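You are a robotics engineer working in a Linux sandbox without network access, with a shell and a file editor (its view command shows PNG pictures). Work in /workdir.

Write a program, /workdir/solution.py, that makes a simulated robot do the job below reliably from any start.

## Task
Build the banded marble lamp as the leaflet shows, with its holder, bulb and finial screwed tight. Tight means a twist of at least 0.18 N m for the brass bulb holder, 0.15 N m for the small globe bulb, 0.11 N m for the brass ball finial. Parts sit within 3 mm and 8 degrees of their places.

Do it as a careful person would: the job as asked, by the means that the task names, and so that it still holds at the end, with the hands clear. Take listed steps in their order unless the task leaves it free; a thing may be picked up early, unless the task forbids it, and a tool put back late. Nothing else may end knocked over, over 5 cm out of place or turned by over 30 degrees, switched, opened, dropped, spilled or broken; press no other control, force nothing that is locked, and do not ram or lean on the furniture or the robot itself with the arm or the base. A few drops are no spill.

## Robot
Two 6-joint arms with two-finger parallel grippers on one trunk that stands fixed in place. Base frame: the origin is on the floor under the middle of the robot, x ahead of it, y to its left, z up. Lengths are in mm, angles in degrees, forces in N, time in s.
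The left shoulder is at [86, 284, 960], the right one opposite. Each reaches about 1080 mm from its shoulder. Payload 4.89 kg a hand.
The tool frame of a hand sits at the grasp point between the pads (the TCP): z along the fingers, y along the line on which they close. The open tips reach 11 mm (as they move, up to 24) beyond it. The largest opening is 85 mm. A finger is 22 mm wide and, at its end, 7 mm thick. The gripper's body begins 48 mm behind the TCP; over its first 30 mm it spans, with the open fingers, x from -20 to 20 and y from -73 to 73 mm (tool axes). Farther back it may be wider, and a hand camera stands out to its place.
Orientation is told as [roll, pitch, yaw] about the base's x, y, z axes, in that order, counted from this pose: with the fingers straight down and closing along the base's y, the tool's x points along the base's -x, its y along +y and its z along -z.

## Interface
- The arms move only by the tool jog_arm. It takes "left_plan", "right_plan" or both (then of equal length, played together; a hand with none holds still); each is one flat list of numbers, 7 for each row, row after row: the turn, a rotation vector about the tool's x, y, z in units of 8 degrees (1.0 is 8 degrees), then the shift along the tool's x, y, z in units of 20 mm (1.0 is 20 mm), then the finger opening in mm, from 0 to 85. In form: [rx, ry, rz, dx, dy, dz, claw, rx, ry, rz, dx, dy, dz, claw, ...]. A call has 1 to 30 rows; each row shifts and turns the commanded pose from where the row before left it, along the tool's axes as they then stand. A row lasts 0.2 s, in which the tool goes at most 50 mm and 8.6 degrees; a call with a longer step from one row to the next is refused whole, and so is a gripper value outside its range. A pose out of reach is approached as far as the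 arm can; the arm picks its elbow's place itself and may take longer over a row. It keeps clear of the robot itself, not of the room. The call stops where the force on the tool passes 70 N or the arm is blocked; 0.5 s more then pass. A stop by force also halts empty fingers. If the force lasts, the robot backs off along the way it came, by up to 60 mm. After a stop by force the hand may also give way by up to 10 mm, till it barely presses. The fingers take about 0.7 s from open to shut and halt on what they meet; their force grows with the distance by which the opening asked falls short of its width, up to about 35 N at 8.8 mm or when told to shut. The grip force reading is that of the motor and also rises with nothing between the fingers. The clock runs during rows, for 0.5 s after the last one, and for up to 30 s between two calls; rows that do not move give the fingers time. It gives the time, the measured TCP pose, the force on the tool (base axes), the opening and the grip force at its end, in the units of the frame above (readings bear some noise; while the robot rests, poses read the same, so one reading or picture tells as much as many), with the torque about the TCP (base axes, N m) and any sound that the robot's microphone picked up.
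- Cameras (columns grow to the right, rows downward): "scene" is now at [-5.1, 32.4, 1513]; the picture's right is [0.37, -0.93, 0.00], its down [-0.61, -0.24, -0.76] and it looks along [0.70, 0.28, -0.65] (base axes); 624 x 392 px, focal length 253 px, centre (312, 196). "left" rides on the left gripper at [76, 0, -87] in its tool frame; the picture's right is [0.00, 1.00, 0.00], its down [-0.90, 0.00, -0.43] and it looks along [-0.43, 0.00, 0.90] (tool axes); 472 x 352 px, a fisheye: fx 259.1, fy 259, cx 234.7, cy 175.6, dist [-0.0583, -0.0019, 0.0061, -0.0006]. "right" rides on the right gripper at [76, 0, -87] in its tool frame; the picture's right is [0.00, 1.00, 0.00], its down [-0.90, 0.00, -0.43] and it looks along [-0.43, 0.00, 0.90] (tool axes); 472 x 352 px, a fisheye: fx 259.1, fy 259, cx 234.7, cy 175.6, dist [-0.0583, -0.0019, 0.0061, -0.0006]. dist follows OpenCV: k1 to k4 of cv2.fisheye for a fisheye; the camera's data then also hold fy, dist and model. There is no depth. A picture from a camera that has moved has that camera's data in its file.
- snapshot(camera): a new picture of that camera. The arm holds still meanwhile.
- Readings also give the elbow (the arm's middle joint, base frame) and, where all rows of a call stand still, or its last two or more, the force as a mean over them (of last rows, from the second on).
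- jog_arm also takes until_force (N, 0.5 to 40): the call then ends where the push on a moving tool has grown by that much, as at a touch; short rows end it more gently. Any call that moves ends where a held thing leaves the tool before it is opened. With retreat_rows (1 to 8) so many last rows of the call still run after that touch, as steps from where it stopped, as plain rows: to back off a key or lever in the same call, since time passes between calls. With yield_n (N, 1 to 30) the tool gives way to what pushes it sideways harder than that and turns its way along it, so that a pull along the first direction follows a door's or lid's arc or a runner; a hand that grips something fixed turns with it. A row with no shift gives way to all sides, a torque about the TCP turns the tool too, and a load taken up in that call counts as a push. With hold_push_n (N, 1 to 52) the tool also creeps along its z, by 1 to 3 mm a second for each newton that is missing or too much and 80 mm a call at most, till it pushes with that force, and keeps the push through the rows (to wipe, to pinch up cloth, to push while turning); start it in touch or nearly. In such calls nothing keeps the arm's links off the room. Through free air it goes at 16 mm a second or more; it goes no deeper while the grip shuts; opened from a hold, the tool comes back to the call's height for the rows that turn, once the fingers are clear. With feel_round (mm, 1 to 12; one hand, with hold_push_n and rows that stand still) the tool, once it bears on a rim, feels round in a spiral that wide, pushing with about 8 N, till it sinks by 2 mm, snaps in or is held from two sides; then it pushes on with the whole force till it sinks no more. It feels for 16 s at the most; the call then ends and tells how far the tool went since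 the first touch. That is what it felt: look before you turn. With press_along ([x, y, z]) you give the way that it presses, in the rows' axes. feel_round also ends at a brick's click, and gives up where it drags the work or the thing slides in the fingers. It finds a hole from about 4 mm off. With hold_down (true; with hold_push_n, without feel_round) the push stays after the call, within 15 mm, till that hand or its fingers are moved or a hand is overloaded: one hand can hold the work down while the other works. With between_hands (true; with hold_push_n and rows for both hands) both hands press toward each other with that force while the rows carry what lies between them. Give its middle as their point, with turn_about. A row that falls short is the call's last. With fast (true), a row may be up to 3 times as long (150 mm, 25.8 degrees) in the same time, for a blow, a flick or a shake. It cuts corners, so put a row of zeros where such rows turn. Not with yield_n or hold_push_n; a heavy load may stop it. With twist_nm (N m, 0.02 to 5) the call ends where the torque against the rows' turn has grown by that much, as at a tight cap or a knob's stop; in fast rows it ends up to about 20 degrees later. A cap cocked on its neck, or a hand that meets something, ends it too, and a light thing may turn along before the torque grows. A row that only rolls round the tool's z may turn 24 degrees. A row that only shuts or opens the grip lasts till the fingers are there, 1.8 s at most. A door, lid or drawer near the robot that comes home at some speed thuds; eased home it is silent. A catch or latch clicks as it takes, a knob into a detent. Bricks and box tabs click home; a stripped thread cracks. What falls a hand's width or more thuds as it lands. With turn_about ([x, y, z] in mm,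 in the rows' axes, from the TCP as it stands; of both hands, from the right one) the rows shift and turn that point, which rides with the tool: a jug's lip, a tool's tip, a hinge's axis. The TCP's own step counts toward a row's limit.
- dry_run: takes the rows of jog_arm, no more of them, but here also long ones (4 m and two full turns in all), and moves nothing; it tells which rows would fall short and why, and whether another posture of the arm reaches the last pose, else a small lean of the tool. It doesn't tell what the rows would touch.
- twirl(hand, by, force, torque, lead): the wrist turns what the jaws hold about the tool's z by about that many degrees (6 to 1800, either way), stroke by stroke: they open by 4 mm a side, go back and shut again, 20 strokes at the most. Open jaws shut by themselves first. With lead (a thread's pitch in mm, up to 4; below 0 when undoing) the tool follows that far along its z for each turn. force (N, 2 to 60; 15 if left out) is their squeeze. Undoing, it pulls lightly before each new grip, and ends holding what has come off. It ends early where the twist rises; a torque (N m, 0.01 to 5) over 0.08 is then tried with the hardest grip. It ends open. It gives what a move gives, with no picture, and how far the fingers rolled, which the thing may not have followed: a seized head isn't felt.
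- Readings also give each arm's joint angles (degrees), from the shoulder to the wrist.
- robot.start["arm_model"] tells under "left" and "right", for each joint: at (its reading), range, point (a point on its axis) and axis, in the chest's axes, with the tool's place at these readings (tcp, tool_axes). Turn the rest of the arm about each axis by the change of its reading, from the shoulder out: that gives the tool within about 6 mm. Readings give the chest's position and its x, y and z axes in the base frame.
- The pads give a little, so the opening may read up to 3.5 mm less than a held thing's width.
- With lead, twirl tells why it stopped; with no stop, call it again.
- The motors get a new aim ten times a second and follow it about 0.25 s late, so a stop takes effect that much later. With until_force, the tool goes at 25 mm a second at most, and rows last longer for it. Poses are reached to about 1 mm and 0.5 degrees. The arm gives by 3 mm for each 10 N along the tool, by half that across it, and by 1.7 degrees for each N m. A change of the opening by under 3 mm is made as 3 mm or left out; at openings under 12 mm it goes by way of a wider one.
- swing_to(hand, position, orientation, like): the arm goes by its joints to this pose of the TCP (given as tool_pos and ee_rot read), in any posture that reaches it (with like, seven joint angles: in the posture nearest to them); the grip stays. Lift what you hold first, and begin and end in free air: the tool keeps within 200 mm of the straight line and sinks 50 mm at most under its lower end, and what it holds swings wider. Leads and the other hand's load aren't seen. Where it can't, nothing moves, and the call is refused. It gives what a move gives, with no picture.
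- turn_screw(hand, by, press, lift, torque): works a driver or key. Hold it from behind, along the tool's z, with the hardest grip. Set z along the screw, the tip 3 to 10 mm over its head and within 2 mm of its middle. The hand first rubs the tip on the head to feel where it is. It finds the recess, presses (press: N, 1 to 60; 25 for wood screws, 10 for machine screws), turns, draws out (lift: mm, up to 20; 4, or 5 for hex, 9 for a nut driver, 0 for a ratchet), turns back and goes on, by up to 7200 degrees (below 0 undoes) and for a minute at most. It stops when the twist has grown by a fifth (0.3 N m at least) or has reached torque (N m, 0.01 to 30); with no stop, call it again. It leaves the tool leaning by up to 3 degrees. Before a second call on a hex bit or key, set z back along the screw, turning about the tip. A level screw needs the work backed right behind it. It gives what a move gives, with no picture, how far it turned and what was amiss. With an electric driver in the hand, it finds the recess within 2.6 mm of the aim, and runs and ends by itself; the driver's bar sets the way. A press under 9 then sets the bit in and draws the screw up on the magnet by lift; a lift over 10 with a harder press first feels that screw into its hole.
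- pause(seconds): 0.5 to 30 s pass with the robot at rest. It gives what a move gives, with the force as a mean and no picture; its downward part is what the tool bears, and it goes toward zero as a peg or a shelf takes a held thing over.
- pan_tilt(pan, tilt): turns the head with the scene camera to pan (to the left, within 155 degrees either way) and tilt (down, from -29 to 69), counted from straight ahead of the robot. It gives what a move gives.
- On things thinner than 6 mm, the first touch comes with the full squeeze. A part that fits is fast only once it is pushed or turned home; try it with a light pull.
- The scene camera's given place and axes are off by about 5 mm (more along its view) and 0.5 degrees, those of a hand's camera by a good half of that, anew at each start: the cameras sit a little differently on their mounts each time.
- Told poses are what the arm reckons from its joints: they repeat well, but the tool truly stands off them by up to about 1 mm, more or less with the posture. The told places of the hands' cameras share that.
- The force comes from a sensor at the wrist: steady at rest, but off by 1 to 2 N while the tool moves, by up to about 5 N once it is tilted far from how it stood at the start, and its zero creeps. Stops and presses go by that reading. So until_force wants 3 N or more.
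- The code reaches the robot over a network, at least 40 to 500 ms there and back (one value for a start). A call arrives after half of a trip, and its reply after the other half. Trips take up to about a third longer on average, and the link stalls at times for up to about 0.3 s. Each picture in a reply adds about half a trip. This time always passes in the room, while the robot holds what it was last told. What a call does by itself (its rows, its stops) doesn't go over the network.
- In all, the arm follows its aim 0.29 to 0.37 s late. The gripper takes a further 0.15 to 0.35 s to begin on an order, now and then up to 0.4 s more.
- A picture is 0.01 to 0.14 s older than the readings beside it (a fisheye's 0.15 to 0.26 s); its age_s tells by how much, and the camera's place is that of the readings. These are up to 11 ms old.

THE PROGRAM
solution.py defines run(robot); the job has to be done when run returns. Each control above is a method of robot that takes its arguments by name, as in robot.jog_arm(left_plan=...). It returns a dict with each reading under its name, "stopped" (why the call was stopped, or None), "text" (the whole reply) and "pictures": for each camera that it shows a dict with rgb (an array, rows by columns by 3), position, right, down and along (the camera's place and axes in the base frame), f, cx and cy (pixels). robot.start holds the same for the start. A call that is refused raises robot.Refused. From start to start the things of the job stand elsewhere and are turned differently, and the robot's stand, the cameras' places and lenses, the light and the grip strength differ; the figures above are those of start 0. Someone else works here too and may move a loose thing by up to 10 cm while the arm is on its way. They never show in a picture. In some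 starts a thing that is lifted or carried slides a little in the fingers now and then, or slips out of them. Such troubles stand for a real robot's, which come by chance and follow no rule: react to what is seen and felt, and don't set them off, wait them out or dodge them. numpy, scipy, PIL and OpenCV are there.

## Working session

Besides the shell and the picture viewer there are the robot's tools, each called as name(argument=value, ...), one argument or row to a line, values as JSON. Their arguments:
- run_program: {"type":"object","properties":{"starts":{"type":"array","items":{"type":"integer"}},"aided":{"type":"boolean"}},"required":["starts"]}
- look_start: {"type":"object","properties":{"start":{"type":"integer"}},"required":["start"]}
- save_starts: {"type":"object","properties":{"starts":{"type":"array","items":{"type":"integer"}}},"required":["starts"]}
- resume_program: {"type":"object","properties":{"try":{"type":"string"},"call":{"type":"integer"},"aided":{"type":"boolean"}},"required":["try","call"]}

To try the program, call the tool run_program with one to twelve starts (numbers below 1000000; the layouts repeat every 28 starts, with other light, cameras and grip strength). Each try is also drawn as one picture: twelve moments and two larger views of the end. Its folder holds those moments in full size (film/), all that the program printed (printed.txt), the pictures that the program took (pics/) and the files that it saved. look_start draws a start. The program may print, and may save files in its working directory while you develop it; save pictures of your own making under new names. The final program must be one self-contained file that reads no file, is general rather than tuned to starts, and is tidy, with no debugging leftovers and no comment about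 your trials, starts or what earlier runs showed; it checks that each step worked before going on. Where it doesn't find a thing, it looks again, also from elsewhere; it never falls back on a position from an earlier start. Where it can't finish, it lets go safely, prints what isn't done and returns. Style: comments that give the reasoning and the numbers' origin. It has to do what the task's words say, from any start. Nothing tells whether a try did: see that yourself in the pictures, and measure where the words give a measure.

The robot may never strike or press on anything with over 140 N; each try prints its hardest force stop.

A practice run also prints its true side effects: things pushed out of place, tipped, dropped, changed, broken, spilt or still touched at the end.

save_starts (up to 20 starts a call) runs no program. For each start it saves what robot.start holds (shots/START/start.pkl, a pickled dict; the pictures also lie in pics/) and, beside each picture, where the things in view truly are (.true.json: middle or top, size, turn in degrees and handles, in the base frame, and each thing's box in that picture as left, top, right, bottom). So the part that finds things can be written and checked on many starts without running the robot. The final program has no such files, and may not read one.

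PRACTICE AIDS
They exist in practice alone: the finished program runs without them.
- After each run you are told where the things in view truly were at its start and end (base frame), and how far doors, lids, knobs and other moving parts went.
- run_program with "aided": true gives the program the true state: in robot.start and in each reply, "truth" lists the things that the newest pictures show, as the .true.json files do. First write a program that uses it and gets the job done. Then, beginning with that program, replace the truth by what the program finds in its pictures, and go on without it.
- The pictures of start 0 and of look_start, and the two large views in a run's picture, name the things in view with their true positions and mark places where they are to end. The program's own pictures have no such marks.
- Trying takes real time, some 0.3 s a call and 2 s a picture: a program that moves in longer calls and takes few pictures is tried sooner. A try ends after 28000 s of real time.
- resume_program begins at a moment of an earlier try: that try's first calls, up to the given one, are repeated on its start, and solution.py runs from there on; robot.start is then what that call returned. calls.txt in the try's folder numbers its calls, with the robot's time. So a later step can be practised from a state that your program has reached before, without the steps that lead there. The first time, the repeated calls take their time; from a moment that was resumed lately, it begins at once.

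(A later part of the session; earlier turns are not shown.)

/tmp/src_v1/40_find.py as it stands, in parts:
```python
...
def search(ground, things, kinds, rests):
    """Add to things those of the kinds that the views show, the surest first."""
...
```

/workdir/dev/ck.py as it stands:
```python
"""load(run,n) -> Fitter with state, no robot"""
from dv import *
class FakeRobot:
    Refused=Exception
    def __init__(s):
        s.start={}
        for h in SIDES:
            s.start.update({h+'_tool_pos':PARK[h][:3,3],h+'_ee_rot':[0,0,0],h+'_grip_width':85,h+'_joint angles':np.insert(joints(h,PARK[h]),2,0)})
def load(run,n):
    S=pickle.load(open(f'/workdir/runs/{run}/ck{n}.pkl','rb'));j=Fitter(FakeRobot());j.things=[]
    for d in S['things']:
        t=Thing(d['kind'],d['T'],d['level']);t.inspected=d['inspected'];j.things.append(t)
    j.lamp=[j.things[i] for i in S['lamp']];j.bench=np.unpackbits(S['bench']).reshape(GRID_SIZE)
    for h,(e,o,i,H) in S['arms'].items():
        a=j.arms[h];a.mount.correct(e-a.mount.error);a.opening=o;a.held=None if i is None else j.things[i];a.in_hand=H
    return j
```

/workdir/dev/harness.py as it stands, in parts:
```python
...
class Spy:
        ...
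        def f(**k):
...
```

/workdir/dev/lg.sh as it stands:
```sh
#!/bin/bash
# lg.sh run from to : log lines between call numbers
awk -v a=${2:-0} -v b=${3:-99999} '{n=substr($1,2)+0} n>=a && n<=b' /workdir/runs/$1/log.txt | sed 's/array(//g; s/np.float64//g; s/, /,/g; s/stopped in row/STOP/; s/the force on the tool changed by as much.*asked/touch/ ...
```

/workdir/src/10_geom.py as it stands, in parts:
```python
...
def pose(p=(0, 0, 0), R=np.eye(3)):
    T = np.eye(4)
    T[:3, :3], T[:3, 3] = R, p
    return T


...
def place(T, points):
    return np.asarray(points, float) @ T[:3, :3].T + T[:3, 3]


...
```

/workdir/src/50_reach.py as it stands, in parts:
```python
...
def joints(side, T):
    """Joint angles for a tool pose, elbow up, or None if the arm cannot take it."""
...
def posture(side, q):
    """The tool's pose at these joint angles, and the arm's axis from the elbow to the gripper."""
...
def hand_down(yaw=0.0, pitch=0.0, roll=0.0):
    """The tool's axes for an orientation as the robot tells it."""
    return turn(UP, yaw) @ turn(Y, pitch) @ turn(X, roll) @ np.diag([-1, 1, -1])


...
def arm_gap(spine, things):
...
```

```bash
cd /workdir; dev/lg.sh 020_start37 62 78 170 | grep -v "look$"; dev/lg.sh 020_start37 78 170 170 | grep -v "look$" | grep -v "jog_a . [0-9]*  " | head -60
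```

```text
[62 160s]     jog_a l 6  [769.6,179.3,829.7] [-0.3,64.3,-133.4] F [-0.1,4.7,-0.2] T [-0.28,-0.01,-0.39] w 40.4  
[63 160s]   confirm finial 1 moved [ 0.6 -0.5 -0. ] [-0.   0.   4.8] sup 0.61 err [ 0.6 -0.5 -0.1] tilt 0/0 yaw -17.0 
[63 160s] CKPT 0  cpu 22
[63 160s] PICK foot left lean 2 w 12 [902.6 102.5 821.5]
[64 168s]     jog_a l 30  [841.0,142.5,938.0] [15.9,-14.6,-22.7] F [-0.7,1.2,-0.1] T [-0.16,-0.1,-0.05] w 26.4  
[65 175s]     jog_a l 30  [902.6,110.1,933.9] [-0.5,25.7,88.8] F [-0.9,-0.6,-1.0] T [0.04,-0.13,0.1] w 26.4  
[66 175s]   confirm foot 1 moved [ 0.8  0.3 -0. ] [-0.   0.   0.5] sup 0.87 err [ 0.3 -0.2  0.5] tilt 0/0 yaw 0.4 
[67 177s]     jog_a l 8 {'until_force': 5.0} [903.7,108.2,896.5] [0.2,25.8,89.5] F [-0.9,-0.7,-0.6] T [0.06,-0.13,0.09] w 26.4  
[68 178s]     jog_a l 4 {'until_force': 5.0} [903.5,109.4,877.6] [0.2,25.8,89.5] F [-0.7,-0.8,-0.9] T [0.06,-0.1,0.09] w 26.4  
[69 180s]     jog_a l 3  [903.1,109.4,877.6] [0.2,25.8,89.5] F [-0.8,-0.8,-0.8] T [0.06,-0.14,0.06] w 12.0  
[70 182s]     jog_a l 5 {'until_force': 25} [903.2,109.8,899.5] [0.2,25.7,89.5] F [-0.4,-1.0,-9.7] T [0.15,-0.07,0.07] w 12.0  
[71 184s]     jog_a l 4  [903.1,109.3,932.3] [0.3,25.7,89.6] F [0.0,-0.3,-9.3] T [0.05,-0.1,0.04] w 9.6  
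[71 184s] PUT [742.   0. 740.] [0. 0. 1.]
[72 187s]     jog_a l 12  [742.0,6.6,932.2] [-0.2,25.8,89.8] F [-0.8,-0.2,-9.8] T [0.03,-0.1,0.07] w 9.6  
[73 187s]   held moved [-0.   3.3 -1.3] [2.6 0.  0. ] sup 0.16 0.37 err [ 0.2  2.3 44.7] tilt 3/0 yaw -0.1
[74 188s]     jog_a l 1  [742.2,5.9,924.7] [0.0,28.2,90.3] F [-0.4,-1.3,-7.8] T [0.09,-0.13,0.11] w 9.6  
[75 189s]     jog_a l 14 {'until_force': 5.0} [742.3,5.4,924.3] [0.1,28.2,90.4] F [-1.2,-0.7,-9.2] T [0.15,-0.15,0.1] w 9.6 STOP 3 (left hand): touch
[75 189s] TROUBLE the foot did not meet the bench where it should
[75 189s] CKPT 0  cpu 24
[75 189s] PUT [770.  60. 740.] [0. 0. 1.]
[76 192s]     jog_a l 30  [745.4,14.3,926.9] [-20.6,13.8,42.9] F [-1.3,0.0,0.7] T [0.06,-0.06,0.07] w 0.0 STOP 12 (left hand): the held thing left the tool; the commanded
[76 192s] TROUBLE the foot has slipped out
[76 192s] CKPT 0  cpu 24
[77 194s]     jog_a l 3  [745.4,14.3,927.0] [-20.5,13.8,42.9] F [-0.6,-0.4,-1.0] T [0.01,-0.09,0.09] w 24.0  
[78 200s]     jog_a l 27  [699.9,660.1,1039.3] [-0.2,-0.1,0.1] F [-0.1,0.0,0.1] T [0.02,-0.02,0.02] w 24.0  
[106 260s] SURVEY missing [] [('leaflet',(0.8)),('peg board',(0.87)),('stand',(0.78)),('shade',(0.69)),('harp',(0.72)),('thin block',(0.83)),('short block',(0.84)),('thin
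[106 260s] CKPT 0  cpu 27
[106 260s] PICK foot right lean 1 w 12 [746.    6.5 821.5]
[108 270s]   confirm foot 1 moved [-0.5  0.2 -0. ] [-0.  -0.   0.1] sup 0.85 err [-0.4 -0.3  0.5] tilt 0/0 yaw -0.4 
[109 272s]     jog_a r 8 {'until_force': 5.0} [749.1,5.7,896.7] [0.1,12.8,-18.5] F [0.4,-0.6,0.5] T [0.09,0.01,-0.04] w 26.0  
[110 274s]     jog_a r 4 {'until_force': 5.0} [748.9,5.5,879.1] [0.1,12.8,-18.5] F [0.3,-0.8,0.6] T [0.12,0.0,-0.05] w 26.0  
[112 277s]     jog_a r 5 {'until_force': 25} [748.5,5.7,900.5] [0.1,12.8,-18.5] F [0.1,-1.1,-8.9] T [0.16,-0.05,-0.08] w 12.0  
[113 279s] PUT [742.   0. 740.] [0. 0. 1.]
[115 281s]   held moved [ 0.4 -0.1 -1.9] [-0.2  0.4  0. ] sup 0.76 0.85 err [-0.1 -0.4 -2.3] tilt 1/0 yaw 0.1
[117 286s]     jog_a r 14 {'until_force': 5.0} [745.7,0.4,879.3] [0.1,12.6,0.0] F [0.4,-0.7,-7.5] T [0.14,-0.01,-0.05] w 12.0 STOP 14 (right hand): touch
[120 290s]   confirm foot 1 moved [ 0.5  0.4 -0. ] [0.  0.  0.1] sup 0.85 err [-0.5  0.4  0.5] tilt 0/0 yaw 0.1 
[120 290s] CKPT 1  cpu 29
[120 290s] PICK short block left lean 3 w 50.0 [919.1 347.9 756. ]
[123 302s]   confirm short block 1 moved [ 0.2  0.4 -0. ] [ 0.  -0.   0.1] sup 0.79 err [0.4 0.3 0. ] tilt 0/0 yaw -0.3 
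[124 304s]     jog_a l 8 {'until_force': 5.0} [918.3,355.0,793.6] [-0.1,38.5,96.6] F [-0.7,-1.0,-0.4] T [0.09,-0.11,0.13] w 64.4  
[125 306s]     jog_a l 4 {'until_force': 5.0} [918.4,356.1,775.6] [-0.1,38.5,96.6] F [-0.9,-0.5,-0.3] T [0.05,-0.12,0.14] w 64.4  
[127 309s]     jog_a l 5 {'until_force': 9} [918.4,355.8,797.2] [-0.1,38.5,96.6] F [-0.8,-0.6,-3.0] T [-0.01,-0.11,0.13] w 49.2  
[128 311s] MATE short block
[130 315s]   held moved [0.  1.4 1.7] [-0.1 -0.  -0. ] sup 0.51 0.59 err [0.6 1.1 7.9] tilt 1/1 yaw 0.3
[130 315s]   confirm foot 1 moved [ 1.1 -0.4 -0. ] [ 0.  -0.   0.1] sup 0.85 err [ 0.6 -0.   0.5] tilt 0/0 yaw 0.2 
[134 320s]     jog_a l 30 {'until_force': 5.0} [744.0,5.9,945.1] [0.0,38.8,90.2] F [-0.7,-1.5,-1.5] T [0.02,-0.07,0.1] w 46.0 STOP 2 (left hand): touch
[134 320s] FEELROUND short block 171.3
[135 330s]     jog_a l 3 {'hold_push_n': 8.0,'feel_round': 3,'press_along': [-0.63,-0.0,0.78]} [743.5,8.0,864.9] [1.2,37.8,90.5] F [-1.1,-1.1,-2.3] T [0.07,-0.14,0.16] w 
[136 333s]     jog_a l 15 {'until_force': 5.0} [744.1,7.4,809.0] [1.3,37.8,90.5] F [-1.1,-0.5,-2.5] T [0.06,-0.1,0.12] w 46.0 STOP 14 (left hand): touch
[137 333s]   held moved [ 0.2 -0.2  1.4] [ 0.1  0.  -0. ] sup 0 0 err [0.9 1.  9.5] tilt 1/1 yaw -0.4
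[137 333s] FEELROUND short block 36.5
[138 350s]     jog_a l 3 {'hold_push_n': 8.0,'feel_round': 3,'press_along': [-0.61,-0.02,0.79]} [740.5,9.9,808.9] [-0.1,38.4,89.9] F [8.0,-4.6,4.7] T [-0.01,-0.1,0.26] w 
[139 351s]     jog_a l 4 {'until_force': 5.0} [740.4,10.0,808.9] [0.0,38.4,90.1] F [4.1,-3.7,-0.2] T [-0.02,-0.08,0.18] w 45.6 STOP 2 (left hand): touch
[140 351s]   held moved [-0.  -0.1  0.9] [ 0. -0.  0.] sup 0.49 0.51 err [ 0.5  1.4 11.3] tilt 0/0 yaw 0.0
[141 358s]     jog_a l 29 {'until_force': 12} [738.7,9.8,952.9] [0.7,38.3,90.5] F [-0.9,-0.6,-3.2] T [-0.04,-0.11,0.13] w 45.6  
[143 360s]   held moved [-0.2 -0.3  2. ] [ 0.2 -0.   0. ] sup 0.6 0.69 err [-0.2  1.1 12.9] tilt 0/0 yaw 0.1
[143 360s]   confirm foot 1 moved [-4.6  2.5 -0. ] [ 0. -0. -0.] sup 0.85 err [ 0.  -0.5  0.5] tilt 0/0 yaw 0.2 
[147 366s]     jog_a l 30 {'until_force': 5.0} [739.1,9.7,932.2] [-0.2,38.7,89.9] F [-0.8,-0.6,-2.7] T [-0.01,-0.12,0.14] w 45.6 STOP 3 (left hand): touch
[147 366s] FEELROUND short block 162.6
[148 374s]     jog_a l 3 {'hold_push_n': 8.0,'feel_round': 3,'press_along': [-0.63,0.0,0.78]} [738.6,10.4,852.1] [0.6,38.3,90.4] F [-1.0,-0.2,-2.9] T [0.02,-0.13,0.14] w 
[149 377s]     jog_a l 13 {'until_force': 5.0} [738.6,10.5,808.9] [0.3,38.5,90.2] F [-0.7,-0.6,-0.5] T [-0.07,-0.2,0.12] w 45.6 STOP 11 (left hand): touch
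[149 377s] FEELROUND short block 39.3
[150 382s]     jog_a l 3 {'hold_push_n': 8.0,'feel_round': 3,'press_along': [-0.62,-0.0,0.78]} [738.9,10.3,809.0] [0.1,38.4,90.7] F [0.4,-0.7,-0.3] T [0.01,-0.11,0.14] w 
[151 383s]     jog_a l 5 {'until_force': 5.0} [738.9,10.3,809.0] [0.1,38.5,90.7] F [-0.2,-1.1,-0.6] T [-0.03,-0.13,0.13] w 45.6 STOP 2 (left hand): touch
[152 390s]     jog_a l 29 {'until_force': 12} [739.4,10.1,948.9] [0.2,38.4,90.7] F [-0.8,-0.5,-3.3] T [-0.06,-0.12,0.12] w 45.6  
[154 392s]   held moved [-0.2  0.   0. ] [ 0.1 -0.   0. ] sup 0.67 0.68 err [ 0.4  1.2 13.3] tilt 0/0 yaw 0.2
[154 392s]   confirm foot 1 moved [-0.2  0.3 -0. ] [ 0.  -0.   0.1] sup 0.87 err [ 0.9 -0.2  0.5] tilt 0/0 yaw 0.3 
[158 397s]     jog_a l 30 {'until_force': 5.0} [738.8,10.0,932.2] [0.0,38.8,90.6] F [-0.9,-0.5,-3.0] T [-0.03,-0.13,0.13] w 45.6 STOP 3 (left hand): touch
[158 397s] FEELROUND short block 162.7
[159 410s]     jog_a l 3 {'hold_push_n': 8.0,'feel_round': 3,'press_along': [-0.63,-0.0,0.78]} [739.0,10.4,852.1] [0.0,38.8,90.6] F [-1.2,-0.1,-2.7] T [-0.02,-0.15,0.17] 
[160 412s]     jog_a l 13 {'until_force': 5.0} [739.1,10.4,809.0] [0.1,38.9,90.7] F [-0.6,-1.2,-0.6] T [-0.03,-0.07,0.13] w 45.6 STOP 11 (left hand): touch
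[160 412s] FEELROUND short block 39.5
[161 419s]     jog_a l 3 {'hold_push_n': 8.0,'feel_round': 3,'press_along': [-0.63,-0.0,0.78]} [739.2,10.5,809.2] [0.0,38.9,90.5] F [-1.7,-1.5,-0.7] T [-0.11,-0.11,0.08] 
[162 420s]     jog_a l 5 {'until_force': 5.0} [739.2,10.6,809.2] [0.0,39.0,90.5] F [-1.4,-0.7,-0.2] T [-0.17,-0.1,0.09] w 45.6 STOP 3 (left hand): touch
[163 426s]     jog_a l 29 {'until_force': 12} [739.7,10.3,951.0] [0.0,38.9,90.6] F [-0.5,-0.6,-3.1] T [-0.02,-0.1,0.09] w 45.6  
[163 426s] TROUBLE the short block does not go on
[163 426s] CKPT 1  cpu 30
[163 426s] PUT [830. 300. 740.] [0. 0. 1.]
[166 438s]   held moved [-0.1 -0.2  0.1] [ 0. -0.  0.] sup 0.71 0.71 err [-0.4 -1.1 14.1] tilt 0/0 yaw 0.2
[168 442s]     jog_a l 14 {'until_force': 5.0} [824.1,298.5,783.4] [0.0,39.1,-168.9] F [0.0,2.4,-0.6] T [-0.33,-0.07,-0.17] w 45.6 STOP 11 (left hand): touch
[168 442s] TROUBLE the short block did not meet the bench where it should
[168 442s] CKPT 1  cpu 31
[169 444s]     jog_a l 6 {'until_force': 25} [824.2,299.1,812.9] [-0.1,39.0,-168.9] F [-0.4,2.2,-2.6] T [-0.24,-0.1,-0.15] w 45.6  
[169 444s] PUT [840. 240. 740.] [0. 0. 1.]
```

```bash
cd /workdir; for s in 28 29 30 31 32 33 34 35 36 37 38 39; do grep -E "PICK|held moved" runs/020_start$s/log.txt | python3 -c "
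import sys,re,numpy as np
o=[]
for l in sys.stdin:
    if 'PICK' in l: k=l.split('PICK ')[1].split(' w ')[0].replace(' lean ','').replace(' left','L').replace(' right','R');continue
    v=[np.array(x.split(),float) for x in re.findall(r'\[([-\d. ]+)\]',l)]
    if len(v)<3: continue
    tr=v[0]-v[2];t=re.search(r'sup (\S+) (\S+) .*tilt (\d+)/(\d+)',l)
    if np.linalg.norm(tr)>2.5 or np.linalg.norm(v[2])>2 or abs(int(t[3])-int(t[4]))>2: o.append(f'{l.split()[0][1:]} {k}: true {tr.round(1)} left {v[2]} sup {t[1]}>{t[2]} tilt {t[3]}/{t[4]}')
print($s,*o[:7],sep='\n    ')"; done
```

```text
28
    78 footL3: true [-0.6  0.2 -0.2] left [ 0.6  0.2 -1.9] sup 0.66>0.89 tilt 1/1
    358 shadeR0: true [-0.8 -3.4  0.1] left [ 0.7  1.  -0.5] sup 0.44>0.79 tilt 0/1
29
    127 bandL3: true [-0.2 -0.9 -3.6] left [ 0.2 -0.5  1.4] sup 0.44>0.74 tilt 0/3
30
    125 thin blockL3: true [ 0.  -0.1 -4.1] left [-0.1 -0.3  0.7] sup 0.52>0.63 tilt 0/3
    234 tall blockL3: true [  1.3  -4.9 -14.2] left [-1.3  4.3 16.3] sup 0.13>0.2 tilt 0/2
    245 tall blockL3: true [ 1.3 -6.1 -9.1] left [-1.   5.4 15.5] sup 0.3>0.49 tilt 6/0
    250 tall blockL3: true [  2.2  -3.6 -15.4] left [-2.3  3.2 16. ] sup 0.15>0.15 tilt 0/7
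    271 tall blockL3: true [ 0.6 -5.2 -6.3] left [-0.1  6.7  7.2] sup 0.14>0.31 tilt 5/1
    274 tall blockL3: true [ 0.4 -6.1 -7.4] left [-0.4  6.8  4.2] sup 0.35>0.35 tilt 5/1
    343 holderR0: true [ 0.4  0.6 -2.4] left [-0.2 -0.5  0.5] sup 0.64>0.84 tilt 1/0
31
    54 footL1: true [-0.1 -0.   0.9] left [ 0.2  0.  -2.5] sup 0.83>0.9 tilt 0/0
    251 holderL0: true [ 0.6  0.1 -2.5] left [-0.7 -0.2  0.5] sup 0.5>0.78 tilt 1/0
    446 harpR0: true [-0.5 -1.4  0.3] left [ 0.9  2.2 -0.9] sup 0.72>0.74 tilt 0/1
32
    39 bulbL-3: true [2.5 3.4 4.5] left [-2.1 -3.5 -1.8] sup 0.22>0.53 tilt 0/11
    93 bandL3: true [1.  1.  0.6] left [-0.9 -0.7 -1.7] sup 0.73>0.75 tilt 0/0
    155 saddleL0: true [0.3 1.2 2.3] left [-0.6 -1.2 -2.3] sup 0.8>0.84 tilt 1/1
33
    77 footL1: true [0.7 1.  0.2] left [-0.7 -1.  -1.9] sup 0.72>0.81 tilt 1/0
    217 saddleL0: true [0.7 1.7 1.7] left [-0.8 -1.9 -2.2] sup 0.77>0.77 tilt 0/0
    222 saddleL0: true [0.8 1.4 2.4] left [-0.8 -1.5 -2.7] sup 0.73>0.73 tilt 0/0
    341 harpR0: true [0.6 0.5 0.4] left [-1.3 -2.  -1.8] sup 0.65>0.75 tilt 1/1
    529 harpR0: true [0.8 1.4 0.3] left [-0.8 -2.  -0.9] sup 0.66>0.74 tilt 1/1
34
    44 holderL4: true [0.9 0.7 0.3] left [ 0.6 -1.4 -1.9] sup 0.61>0.76 tilt 1/2
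    192 bandL3: true [ 0.4  1.4 -0.8] left [-0.4 -1.1  2.5] sup 0.69>0.74 tilt 1/0
35
    90 holderL9: true [-0.7  0.  -0.3] left [ 1.6 -0.6  2.7] sup 0.66>0.68 tilt 90/90
    175 bandL3: true [-0.1  1.5  0. ] left [ 0.1 -0.9  2. ] sup 0.6>0.75 tilt 0/0
    407 harpR0: true [-0.4  1.  -0.2] left [ 0.  -2.  -0.3] sup 0.59>0.69 tilt 1/1
36
    240 holderR0: true [ 1.7 -0.7 -0.2] left [-2.5  0.2  2.3] sup 0.66>0.72 tilt 2/0
37
    73 footL2: true [ -0.2   1.  -46. ] left [ 0.2  2.3 44.7] sup 0.16>0.37 tilt 3/0
    115 footR1: true [0.5 0.3 0.4] left [-0.1 -0.4 -2.3] sup 0.76>0.85 tilt 1/0
    130 short blockL3: true [-0.6  0.3 -6.2] left [0.6 1.1 7.9] sup 0.51>0.59 tilt 1/1
    137 short blockL3: true [-0.7 -1.2 -8.1] left [0.9 1.  9.5] sup 0>0 tilt 1/1
    140 short blockL3: true [ -0.5  -1.5 -10.4] left [ 0.5  1.4 11.3] sup 0.49>0.51 tilt 0/0
    143 short blockL3: true [  0.   -1.4 -10.9] left [-0.2  1.1 12.9] sup 0.6>0.69 tilt 0/0
    154 short blockL3: true [ -0.6  -1.2 -13.3] left [ 0.4  1.2 13.3] sup 0.67>0.68 tilt 0/0
38
39
```

```bash
cd /workdir/dev; python3 lk.py 020_start37 130 154 73 020_start30 234 271 125 020_start32 39 020_start33 217 -k 2 -c 4 -b tcp:110
```

```text
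(no output)
```

View /tmp/m.png

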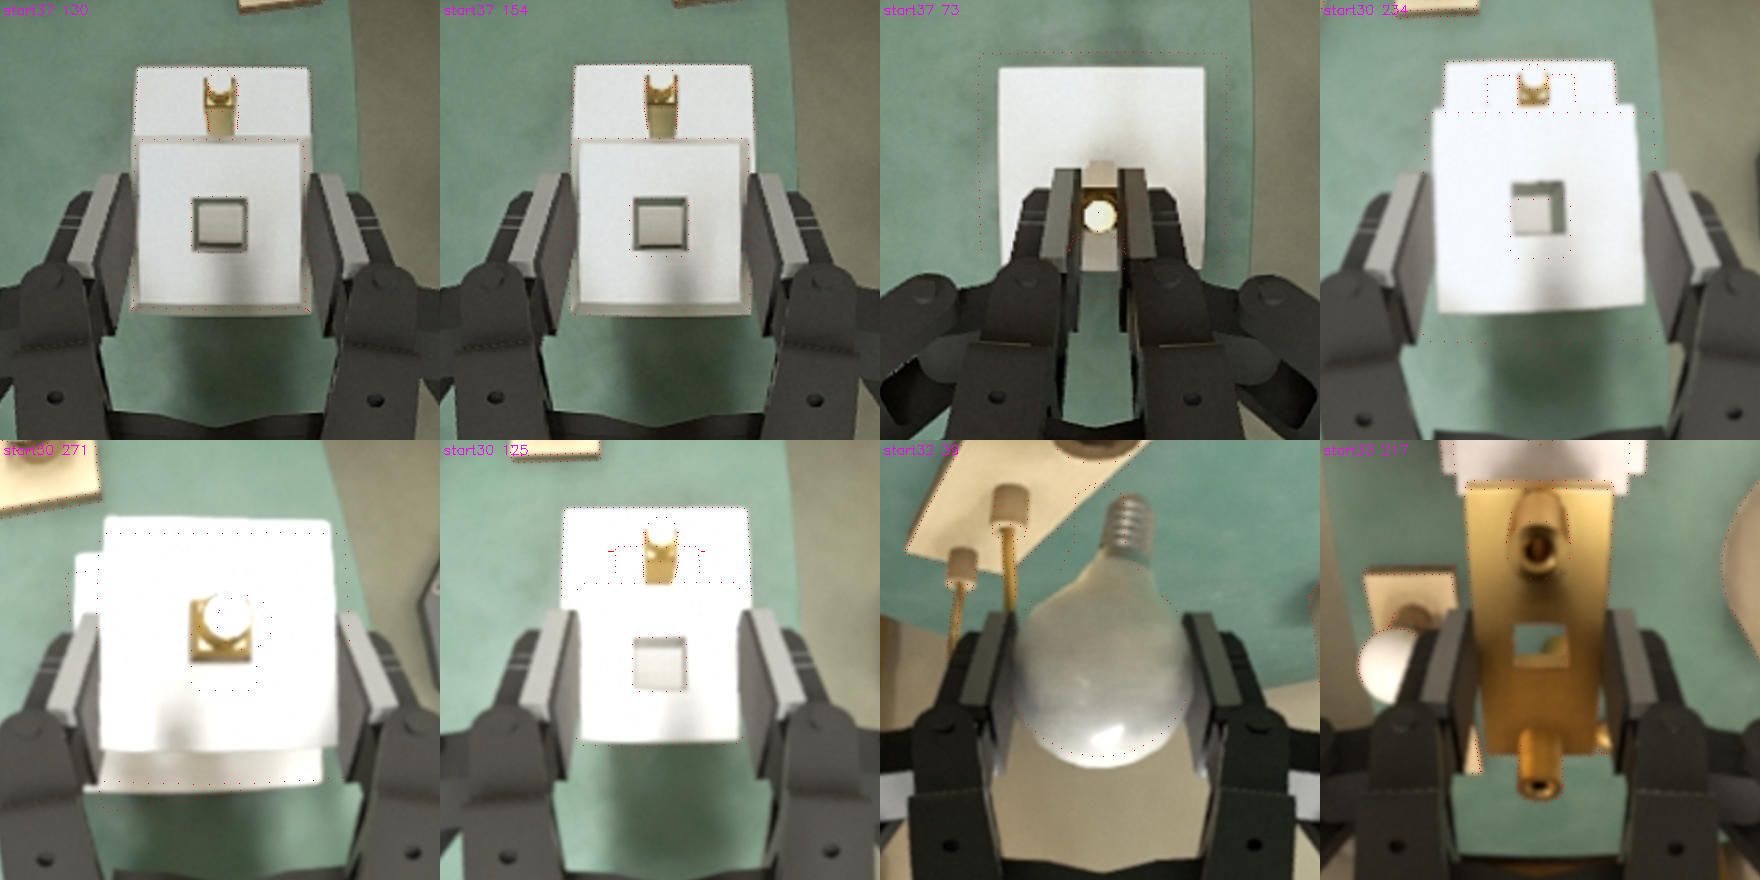

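```bash
cd /workdir; for a in "30 156 159" "30 282 285" "31 306 310" "32 256 259" "34 207 210" "32 199 202" "38 249 252" "28 315 318" "35 30 33"; do set -- $a; echo "-- $1"; dev/lg.sh 020_start$1 $2 $3 150 | grep -v "look$" | grep -v CKPT | sed 's/T \[[^]]*\]//' | tail -5; done
```

```text
-- 30
[157 383s]     jog_a l 5 {'until_force': 9} [856.9,626.1,787.6] [0.0,38.8,102.6] F [0.5,-0.4,-0.7]  w 39.9  
[158 384s]     jog_a l 4  [856.8,626.1,820.7] [0.1,38.8,102.6] F [0.5,-0.3,-0.5]  w 39.9  
[158 384s] MATE thin block
[159 389s]     jog_a l 25  [748.1,80.8,939.1] [-0.1,38.0,90.1] F [0.0,0.2,0.7]  w 0.0 STOP 21 (left hand): the held thing left the t
[159 389s] TROUBLE the thin block has slipped out
-- 30
[283 773s]     jog_a l 5 {'until_force': 9} [915.8,504.5,787.5] [-0.4,0.0,87.3] F [0.6,-0.1,-2.3]  w 32.0  
[284 775s]     jog_a l 4  [916.0,504.6,819.9] [-0.4,0.0,87.3] F [0.8,0.1,-2.5]  w 32.0  
[284 775s] MATE saddle
[285 781s]     jog_a l 30  [833.5,244.7,946.3] [0.3,-0.1,0.5] F [0.6,0.5,-0.4]  w 0.0 STOP 26 (left hand): the held thing left the 
[285 781s] TROUBLE the saddle has slipped out
-- 31
[307 978s]     jog_a r 8 {'until_force': 5.0} [741.5,-285.0,895.2] [-0.8,-0.8,-117.6] F [0.4,0.1,1.3]  w 35.6  
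[308 980s]     jog_a r 4 {'until_force': 5.0} [742.1,-286.6,876.7] [-1.1,-1.0,-117.6] F [0.5,0.4,0.6]  w 35.6  
[309 982s]     jog_a r 3  [742.1,-286.5,876.7] [-1.2,-1.1,-117.6] F [0.8,0.4,0.9]  w 21.6  
[310 984s]     jog_a r 5 {'until_force': 9} [741.2,-286.5,898.7] [-1.2,-1.1,-117.6] F [0.7,0.2,-0.3]  w 5.6 STOP 5 (right hand): the 
[310 984s] TROUBLE the harp has slipped out
-- 32
[257 661s]     jog_a l 5 {'until_force': 9} [850.4,290.2,787.3] [0.0,0.4,10.9] F [-0.9,0.2,-1.4]  w 31.9  
[258 662s]     jog_a l 4  [849.9,290.2,819.8] [0.0,0.4,10.9] F [-0.5,0.5,-1.7]  w 31.9  
[258 662s] MATE saddle
[259 669s]     jog_a l 30  [741.3,44.1,946.0] [0.0,0.3,-89.7] F [0.0,0.0,-0.3]  w 0.0 STOP 30 (left hand): the held thing left the 
[259 669s] TROUBLE the saddle has slipped out
-- 34
[208 585s]     jog_a l 5 {'until_force': 9} [851.6,677.9,808.4] [0.4,38.5,-67.1] F [0.4,-1.6,-1.9]  w 51.6  
[209 586s]     jog_a l 4  [851.6,678.5,841.3] [0.4,38.5,-67.1] F [0.7,-1.7,-1.1]  w 51.6  
[209 586s] MATE tall block
[210 589s]     jog_a l 28  [787.0,477.4,889.0] [8.6,5.0,-6.0] F [0.0,-0.8,0.5]  w 34.1 STOP 11 (left hand): the held thing left the
[210 589s] TROUBLE the tall block has slipped out
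-- 32
[199 523s]     jog_a l 18  [765.4,441.5,841.5] [-0.2,38.8,-105.8] F [0.6,0.7,-3.7]  w 65.1  
[200 523s]   confirm tall block 1 moved [ 0.1  0.5 -0. ] [ 0.  -0.   0.2] sup 0.96 err [-0.3 -0.9 -0. ] tilt 0/0 yaw -0.4 
[201 526s]     jog_a l 8 {'until_force': 5.0} [765.1,441.2,804.3] [0.1,38.3,-105.6] F [0.5,0.8,-3.3]  w 65.1  
[202 527s]     jog_a l 4 {'until_force': 5.0} [764.7,441.2,796.4] [0.6,38.6,-105.2] F [0.1,0.6,-2.3]  w 65.1 STOP 4 (left hand): to
[202 527s] TROUBLE the fingers met something at the tall block
-- 38
[249 813s]     jog_a l 4  [887.0,116.0,822.4] [0.0,32.7,137.3] F [0.8,-1.0,1.8]  w 40.9  {'the left forearm leant on something,up to 
[250 813s]   confirm finial 1 moved [ 0.1 -0.3 -0. ] [ 0.   0.  -0.7] sup 0.6 err [ 0.4 -0.3  0.2] tilt 83/83 yaw -2.2 
[251 815s]     jog_a l 8 {'until_force': 5.0} [888.4,115.1,786.2] [0.0,32.8,136.7] F [0.6,-1.3,1.4]  w 40.3  {'the left forearm lean
[252 817s]     jog_a l 4 {'until_force': 5.0} [888.4,115.3,776.1] [-0.5,33.2,136.5] F [0.3,-1.0,1.0]  w 40.9  {'the left forearm lea
[252 817s] TROUBLE the fingers met something at the finial
-- 28
[315 1003s] PICK shade right lean 0 w 2 [ 853.6 -196.1  794. ]
[316 1009s]     jog_a l 22  [500.3,499.1,1100.3] [0.2,0.1,0.0] F [0.2,-1.0,-0.3]  w 35.5  
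[317 1016s]     jog_a r 24  [829.1,-124.9,909.0] [0.0,0.2,19.1] F [0.6,0.0,0.9]  w 23.8  
[318 1016s] TROUBLE the shade is not seen where it was
[318 1016s]   confirm shade 1 moved [0. 0. 0.] [0. 0. 0.] sup 0.05 err [16.6 51.9  0. ] tilt 0/0 yaw -30.9 
-- 35
[30 100s]     jog_a l 30  [789.5,28.3,825.5] [0.3,-0.1,59.7] F [0.3,-0.3,-0.5]  w 85.2  
[32 108s]     jog_a l 29  [789.5,26.6,825.1] [0.2,0.0,-119.6] F [0.1,-0.2,-0.5]  w 85.2  
[33 108s] TROUBLE the holder is not seen where it was
[33 108s]   confirm holder 1 moved [0. 0. 0.] [0. 0. 0.] sup 0.06 err [-64.1 -42.6  -0.3] tilt 90/90 yaw 4.2 
```

```bash
cd /workdir; grep -l "leant" runs/020_*/log.txt; grep -h "leant" runs/020_*/log.txt | sed 's/F \[.*w / /' | cut -c1-250 | head -8; grep -h -o "{'[a-z][^}]*}" runs/020_*/log.txt | grep -v "until_force\|hold_push\|'hand'\|rolled" | sed 's/[0-9.-]*//g' | sort | uniq -c; dev/lg.sh 020_start38 243 249 150; dev/lg.sh 020_start32 203 204 150;  dev/lg.sh 020_start32 232 238 150 | grep -v look; cd dev; python3 lk.py 020_start32 200 020_start38 250 -k 2 -c 2
```

```text
runs/020_start35/log.txt
runs/020_start38/log.txt
[310 918s]     jog_a r 4 {'until_force': 5.0} [798.6, 174.8, 770.7] [0.1, 39.4, -169.6]  59.2  {'the right forearm leant on something, up to 5 N': ''}
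[249 813s]     jog_a l 4  [887.0, 116.0, 822.4] [0.0, 32.7, 137.3]  40.9  {'the left forearm leant on something, up to 17 N': ''}
[251 815s]     jog_a l 8 {'until_force': 5.0} [888.4, 115.1, 786.2] [0.0, 32.8, 136.7]  40.3  {'the left forearm leant on something, up to 8 N': ''}
[252 817s]     jog_a l 4 {'until_force': 5.0} [888.4, 115.3, 776.1] [-0.5, 33.2, 136.5]  40.9  {'the left forearm leant on something, up to 33 N': '', 'hardest press of base, trunk or arm so far': '31 N'}
[253 820s]     jog_a l 9 {'until_force': 25} [887.2, 115.5, 812.4] [0.0, 32.8, 136.7]  40.9  {'the left forearm leant on something, up to 33 N': '', 'hardest press of base, trunk or arm so far': '32 N'}
[254 826s]     jog_a l 30  [748.6, 516.7, 1040.3] [-6.6, -5.4, 37.1]  40.9  {'the left forearm leant on something, up to 6 N': '', 'hardest press of base, trunk or arm so far': '32 N'}
[342 1058s]     jog_a l 3  [888.2, 117.5, 821.3] [0.2, 32.5, 137.4]  40.3  {'the left forearm leant on something, up to 19 N': '', 'hardest press of base, trunk or arm so far': '32 N'}
[344 1061s]     jog_a l 8 {'until_force': 5.0} [888.6, 115.8, 786.5] [0.1, 32.7, 137.9]  40.3  {'the left forearm leant on something, up to 8 N': '', 'hardest press of base, trunk or arm so far': '32 N'}
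     98 {'hardest press of base, trunk or arm so far': ' N'}
      2 {'heard': 'thud'}
      2 {'left': array([ ,  , ,  ,  ,  , ]), 'right': array([, , , , ,  ,  ])}
      7 {'left': array([ ,  , ,  ,  , , ]), 'right': array([ , ,  , ,   ,   ,  ])}
      7 {'left': array([ ,  , , ,  ,   ,   ]), 'right': array([ ,  , , ,   ,   ,  ])}
      7 {'left': array([ , ,  ,  , ,  ,  ]), 'right': array([,  ,  , ,  ,   ,  ])}
      6 {'left': array([ , ,  , ,   ,   , ]), 'right': array([, , , ,  ,   ,  ])}
      5 {'left': array([ , ,  , , ,  ,   ]), 'right': array([,  ,  , ,  ,  ,  ])}
      6 {'left': array([ , , ,  ,  ,  ,   ]), 'right': array([, ,  ,  ,  , ,  ])}
      8 {'left': array([ , , ,  , ,  , ]), 'right': array([,  , , ,  , ,  ])}
      8 {'left': array([ , , , ,  ,  ,   ]), 'right': array([,  ,   , ,  ,   ,   ])}
      9 {'left': array([,  ,  ,  ,  ,  , ]), 'right': array([, , , ,   , ,  ])}
      7 {'left': array([,  ,  , , , , ]), 'right': array([ , ,   , ,   ,  ,  ])}
      2 {'left': array([, ,  , , , ,   ]), 'right': array([ , , ,  ,  ,   ,   ])}
     18 {'the left forearm leant on something, up to  N': '', 'hardest press of base, trunk or arm so far': ' N'}
      2 {'the left forearm leant on something, up to  N': ''}
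     42 {'the left tool went since the first touch': [, , ]}
      1 {'the right forearm leant on something, up to  N': ''}
     13 {'the right tool went since the first touch': [, , ]}
[243 710s]     jog_a l 5 {'until_force': 5.0} [794.4,317.8,978.3] [0.2,-0.2,9.2] F [4.4,0.1,1.3] T [0.07,0.12,0.02] w 44.6 STOP 5 (left hand): touch
[243 710s]   reached 175.7 of 178.5
[244 777s]     twirl l 0 {'hand': 'left','by': 1800,'force': 15,'torque': 0.33,'lead': 3.0} [794.4,317.9,971.0] [0.4,0.5,-149.8] F [0.6,-0.2,1.6] T [0
[245 801s]     twirl l 0 {'hand': 'left','by': 740,'force': 15,'torque': 0.33,'lead': 3.0} [794.4,317.9,971.4] [0.0,-0.5,7.2] F [0.1,0.0,0.6] T [0.01,
[246 803s]     jog_a l 6  [794.0,317.8,1026.8] [0.0,-0.5,7.2] F [1.1,0.0,1.1] T [0.0,0.18,0.03] w 64.7  
[247 803s]     look
[247 803s]   confirm foot 11 moved [-0.2  0.3 -0. ] [ 0.  0. -0.] sup 0.64 err [ 0.2 -0.1  0.4] tilt 0/0 yaw 0.0 err [ 0.2 -0.1 -0.1] tilt 0/0 yaw 24.
[247 803s]   SEATED bulb 0.83 0.84 err [ 0.2 -0.1 -0.1] tilt 0/0 yaw 24.6
[247 803s] CKPT 11  cpu 29
[247 803s] PICK finial left lean 9 w 27 [888.5 115.2 752.2]
[248 811s]     jog_a l 30  [887.4,115.8,860.1] [0.0,32.8,137.2] F [0.2,-1.6,1.7] T [0.25,0.09,0.07] w 40.9  
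[249 813s]     jog_a l 4  [887.0,116.0,822.4] [0.0,32.7,137.3] F [0.8,-1.0,1.8] T [0.2,0.17,0.01] w 40.9  {'the left forearm leant on something,up to 
[203 529s]     jog_a l 6 {'until_force': 25} [764.8,441.2,826.4] [0.5,38.5,-105.3] F [0.6,0.8,-4.3] T [0.26,-0.05,0.06] w 65.1  
[204 536s]     jog_a l 30  [699.0,658.7,1041.1] [0.3,0.4,0.4] F [-0.5,-0.7,-0.2] T [0.1,-0.07,-0.01] w 65.1  
[232 599s] SURVEY missing [] [('foot',(0.68)),('short block',(0.74)),('band',(0.67)),('thin block',(0.75)),('band',(0.62)),('thin block',(0.79)),('ban
[232 599s] CKPT 7  cpu 33
[232 599s] PICK tall block left lean 3 w 51.0 [831.8 434.  762. ]
[233 608s]     jog_a r 18  [500.5,-500.7,1100.4] [0.2,0.1,0.3] F [-0.3,0.5,-0.5] T [-0.07,-0.07,-0.02] w 85.3  
[234 616s]     jog_a l 30  [825.5,439.0,860.4] [-0.4,38.4,162.5] F [-0.5,-1.1,-2.1] T [0.08,-0.17,0.1] w 65.1  
[235 617s]     jog_a l 3  [825.5,439.0,840.9] [-0.4,38.4,162.6] F [-0.5,-1.4,-2.2] T [0.11,-0.19,0.13] w 65.1  
[236 617s]   confirm tall block 1 moved [ 0.5 -0.  -0. ] [ 0.   0.  -0.3] sup 0.95 err [-0.7 -1.1 -0. ] tilt 0/0 yaw -0.8 
[237 620s]     jog_a l 8 {'until_force': 5.0} [825.6,435.8,804.9] [0.1,38.6,162.4] F [-0.5,-1.7,-1.7] T [0.15,-0.14,0.14] w 65.1  
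[238 622s]     jog_a l 4 {'until_force': 5.0} [825.4,436.7,787.0] [0.2,38.6,161.9] F [-0.3,-1.4,-2.1] T [0.11,-0.17,0.12] w 65.1  
```

View /tmp/m.png

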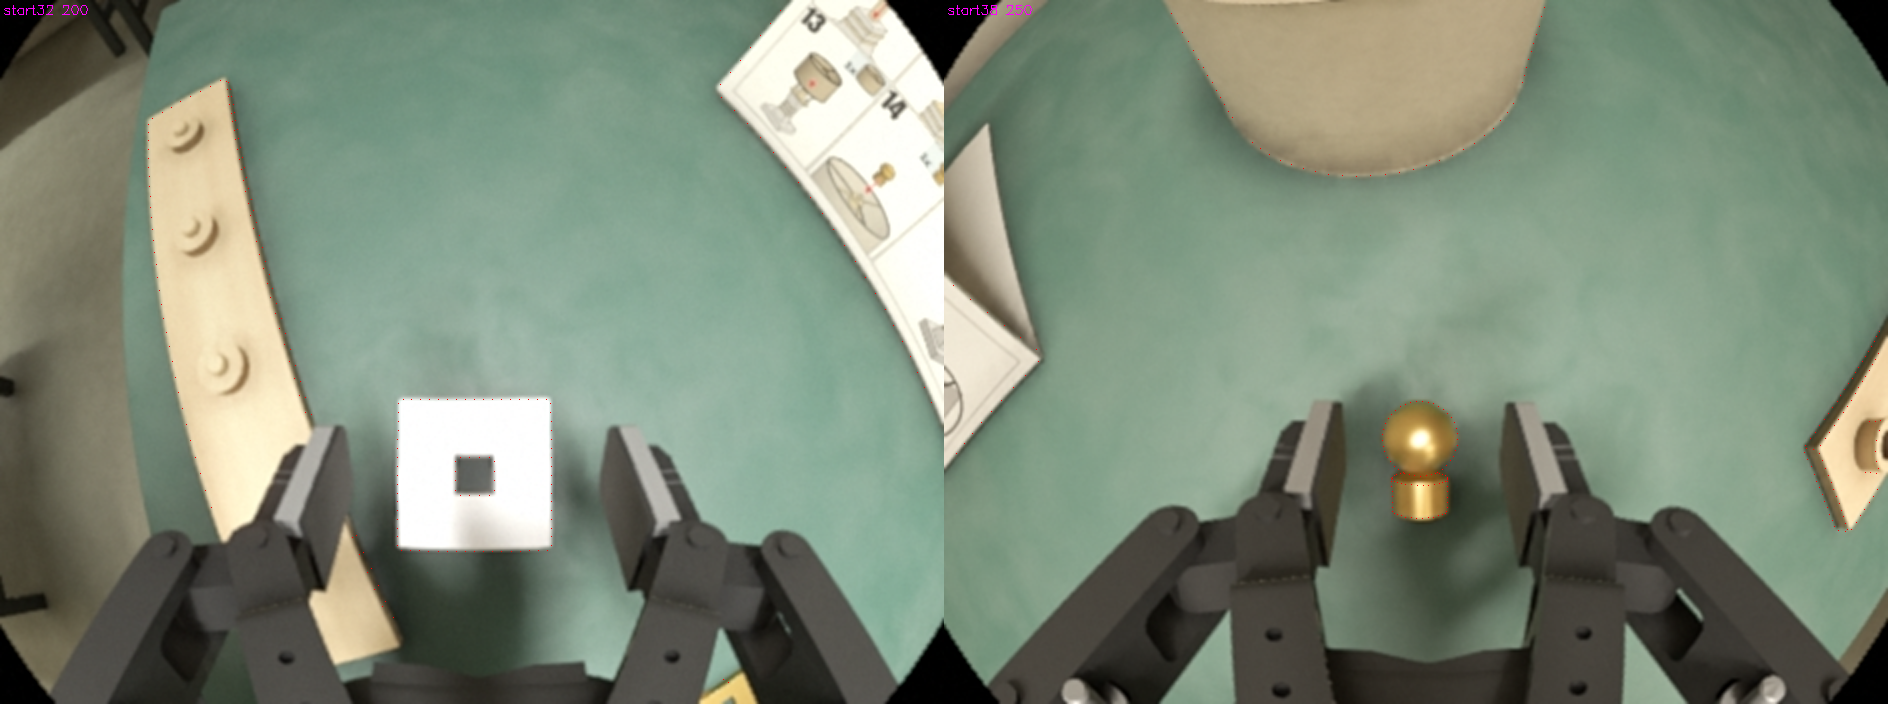

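```bash
cd /workdir/dev; cat > t29.py <<'EOF'
from ck import *
for run,n,side,p,r in (('020_start38',247,'left',[887.0,116.0,822.4],[0.0,32.7,137.3]),('020_start38',247,'left',[888.4,115.3,776.1],[-.5,33.2,136.5]),('020_start35',None,'right',[798.6,174.8,770.7],[0.1,39.4,-169.6])):
    if n is None: n=max(k for k in [int(f.split('ck')[-1][:-4]) for f in glob.glob(f'/workdir/runs/{run}/ck*')] if k<310)
    j=load(run,n);T=pose(p,hand_down(*r[::-1]));q=joints(side,T);sp=posture(side,q)[1]
    print(run,q,'gap',arm_gap(sp,j.things));print(sp[[0,8,9,17,18,26,27,35]].round())
    for t in j.things:
        d=cdist(sp,place(t.T,t.shape.skin));i=np.unravel_index(d.argmin(),d.shape)
        if d.min()<110:print('  ',t.kind,round(d.min()),'bone',i[0]//9,i[0]%9,sp[i[0]],place(t.T,t.shape.skin)[i[1]])
EOF
python3 t29.py; grep -n "^ *34[0-9]\|^ *25[0-3]" /workdir/runs/020_start38/calls.txt | cut -c1-200 | head -5; ls /workdir/runs/020_start38/film
```

```text
020_start38 [  6.29  53.97  71.92 153.22  71.3  148.17] gap 0.08326148318321458
[[ 402.  382. 1210.]
 [ 717.  348.  980.]
 [ 718.  358.  980.]
 [ 703.  214.  980.]
 [ 689.  216.  973.]
 [ 791.  205. 1026.]
 [ 783.  212. 1043.]
 [ 833.  166.  938.]]
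   foot 108 bone 1 2 [714.44 321.74 980.14] [789.34 319.04 902.95]
   tall block 107 bone 0 8 [717.28 347.58 980.14] [764.44 339.47 883.95]
   saddle 97 bone 1 0 [718.38 357.52 980.14] [783.09 353.91 907.95]
   holder 83 bone 1 2 [714.44 321.74 980.14] [780.38 321.26 929.94]
   bulb 62 bone 1 2 [714.44 321.74 980.14] [774.88 320.   968.64]
020_start38 [  6.26  58.2   71.81 157.81  71.07 147.64] gap 6.448230836445354
[[ 419.  381. 1184.]
 [ 718.  348.  932.]
 [ 719.  358.  932.]
 [ 703.  215.  932.]
 [ 690.  216.  925.]
 [ 791.  205.  979.]
 [ 783.  212.  995.]
 [ 833.  166.  891.]]
   foot 80 bone 1 2 [714.69 321.99 931.95] [789.34 319.04 902.95]
   tall block 68 bone 0 8 [717.52 347.83 931.95] [764.44 339.47 883.95]
   saddle 68 bone 1 0 [718.61 357.77 931.95] [772.19 355.99 889.95]
   holder 66 bone 1 2 [714.69 321.99 931.95] [780.38 321.26 929.94]
   bulb 62 bone 1 2 [714.69 321.99 931.95] [774.88 320.   946.24]
   band 106 bone 1 1 [716.65 339.88 931.95] [770.05 335.41 839.95]
020_start35 [  34.57   69.11   53.93  159.86  105.16 -160.87] gap 3.1949783985525144
[[ 387. -195. 1112.]
 [ 658.   -8.  898.]
 [ 663.  -17.  898.]
 [ 582.  102.  898.]
 [ 572.   95.  889.]
 [ 647.  147.  958.]
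 [ 635.  145.  973.]
 [ 713.  159.  877.]]
   foot 75 bone 1 0 [663.22 -16.51 897.78] [736.79  -4.99 888.49]
   thin block 101 bone 1 0 [663.22 -16.51 897.78] [722.62 -18.81 815.98]
   saddle 64 bone 1 0 [663.22 -16.51 897.78] [726.71 -15.28 889.98]
   thin block 87 bone 1 0 [663.22 -16.51 897.78] [722.63 -18.82 833.98]
   tall block 55 bone 1 0 [663.22 -16.51 897.78] [716.66 -16.09 883.99]
   band 96 bone 1 0 [663.22 -16.51 897.78] [721.51 -19.9  821.98]
   band 82 bone 1 0 [663.22 -16.51 897.78] [721.51 -19.91 839.98]
   holder 68 bone 1 0 [663.22 -16.51 897.78] [729.71  -4.35 903.32]
250:250 812.9 s snapshot
251:251 815.4 s jog_arm
252:252 817.0 s jog_arm
253:253 819.6 s jog_arm
340:340 1049.1 s jog_arm
00_0s.png
01_47s.png
02_97s.png
03_150s.png
04_204s.png
05_288s.png
06_357s.png
07_501s.png
08_682s.png
09_1011s.png
10_1183s.png
11_1341s.png
```

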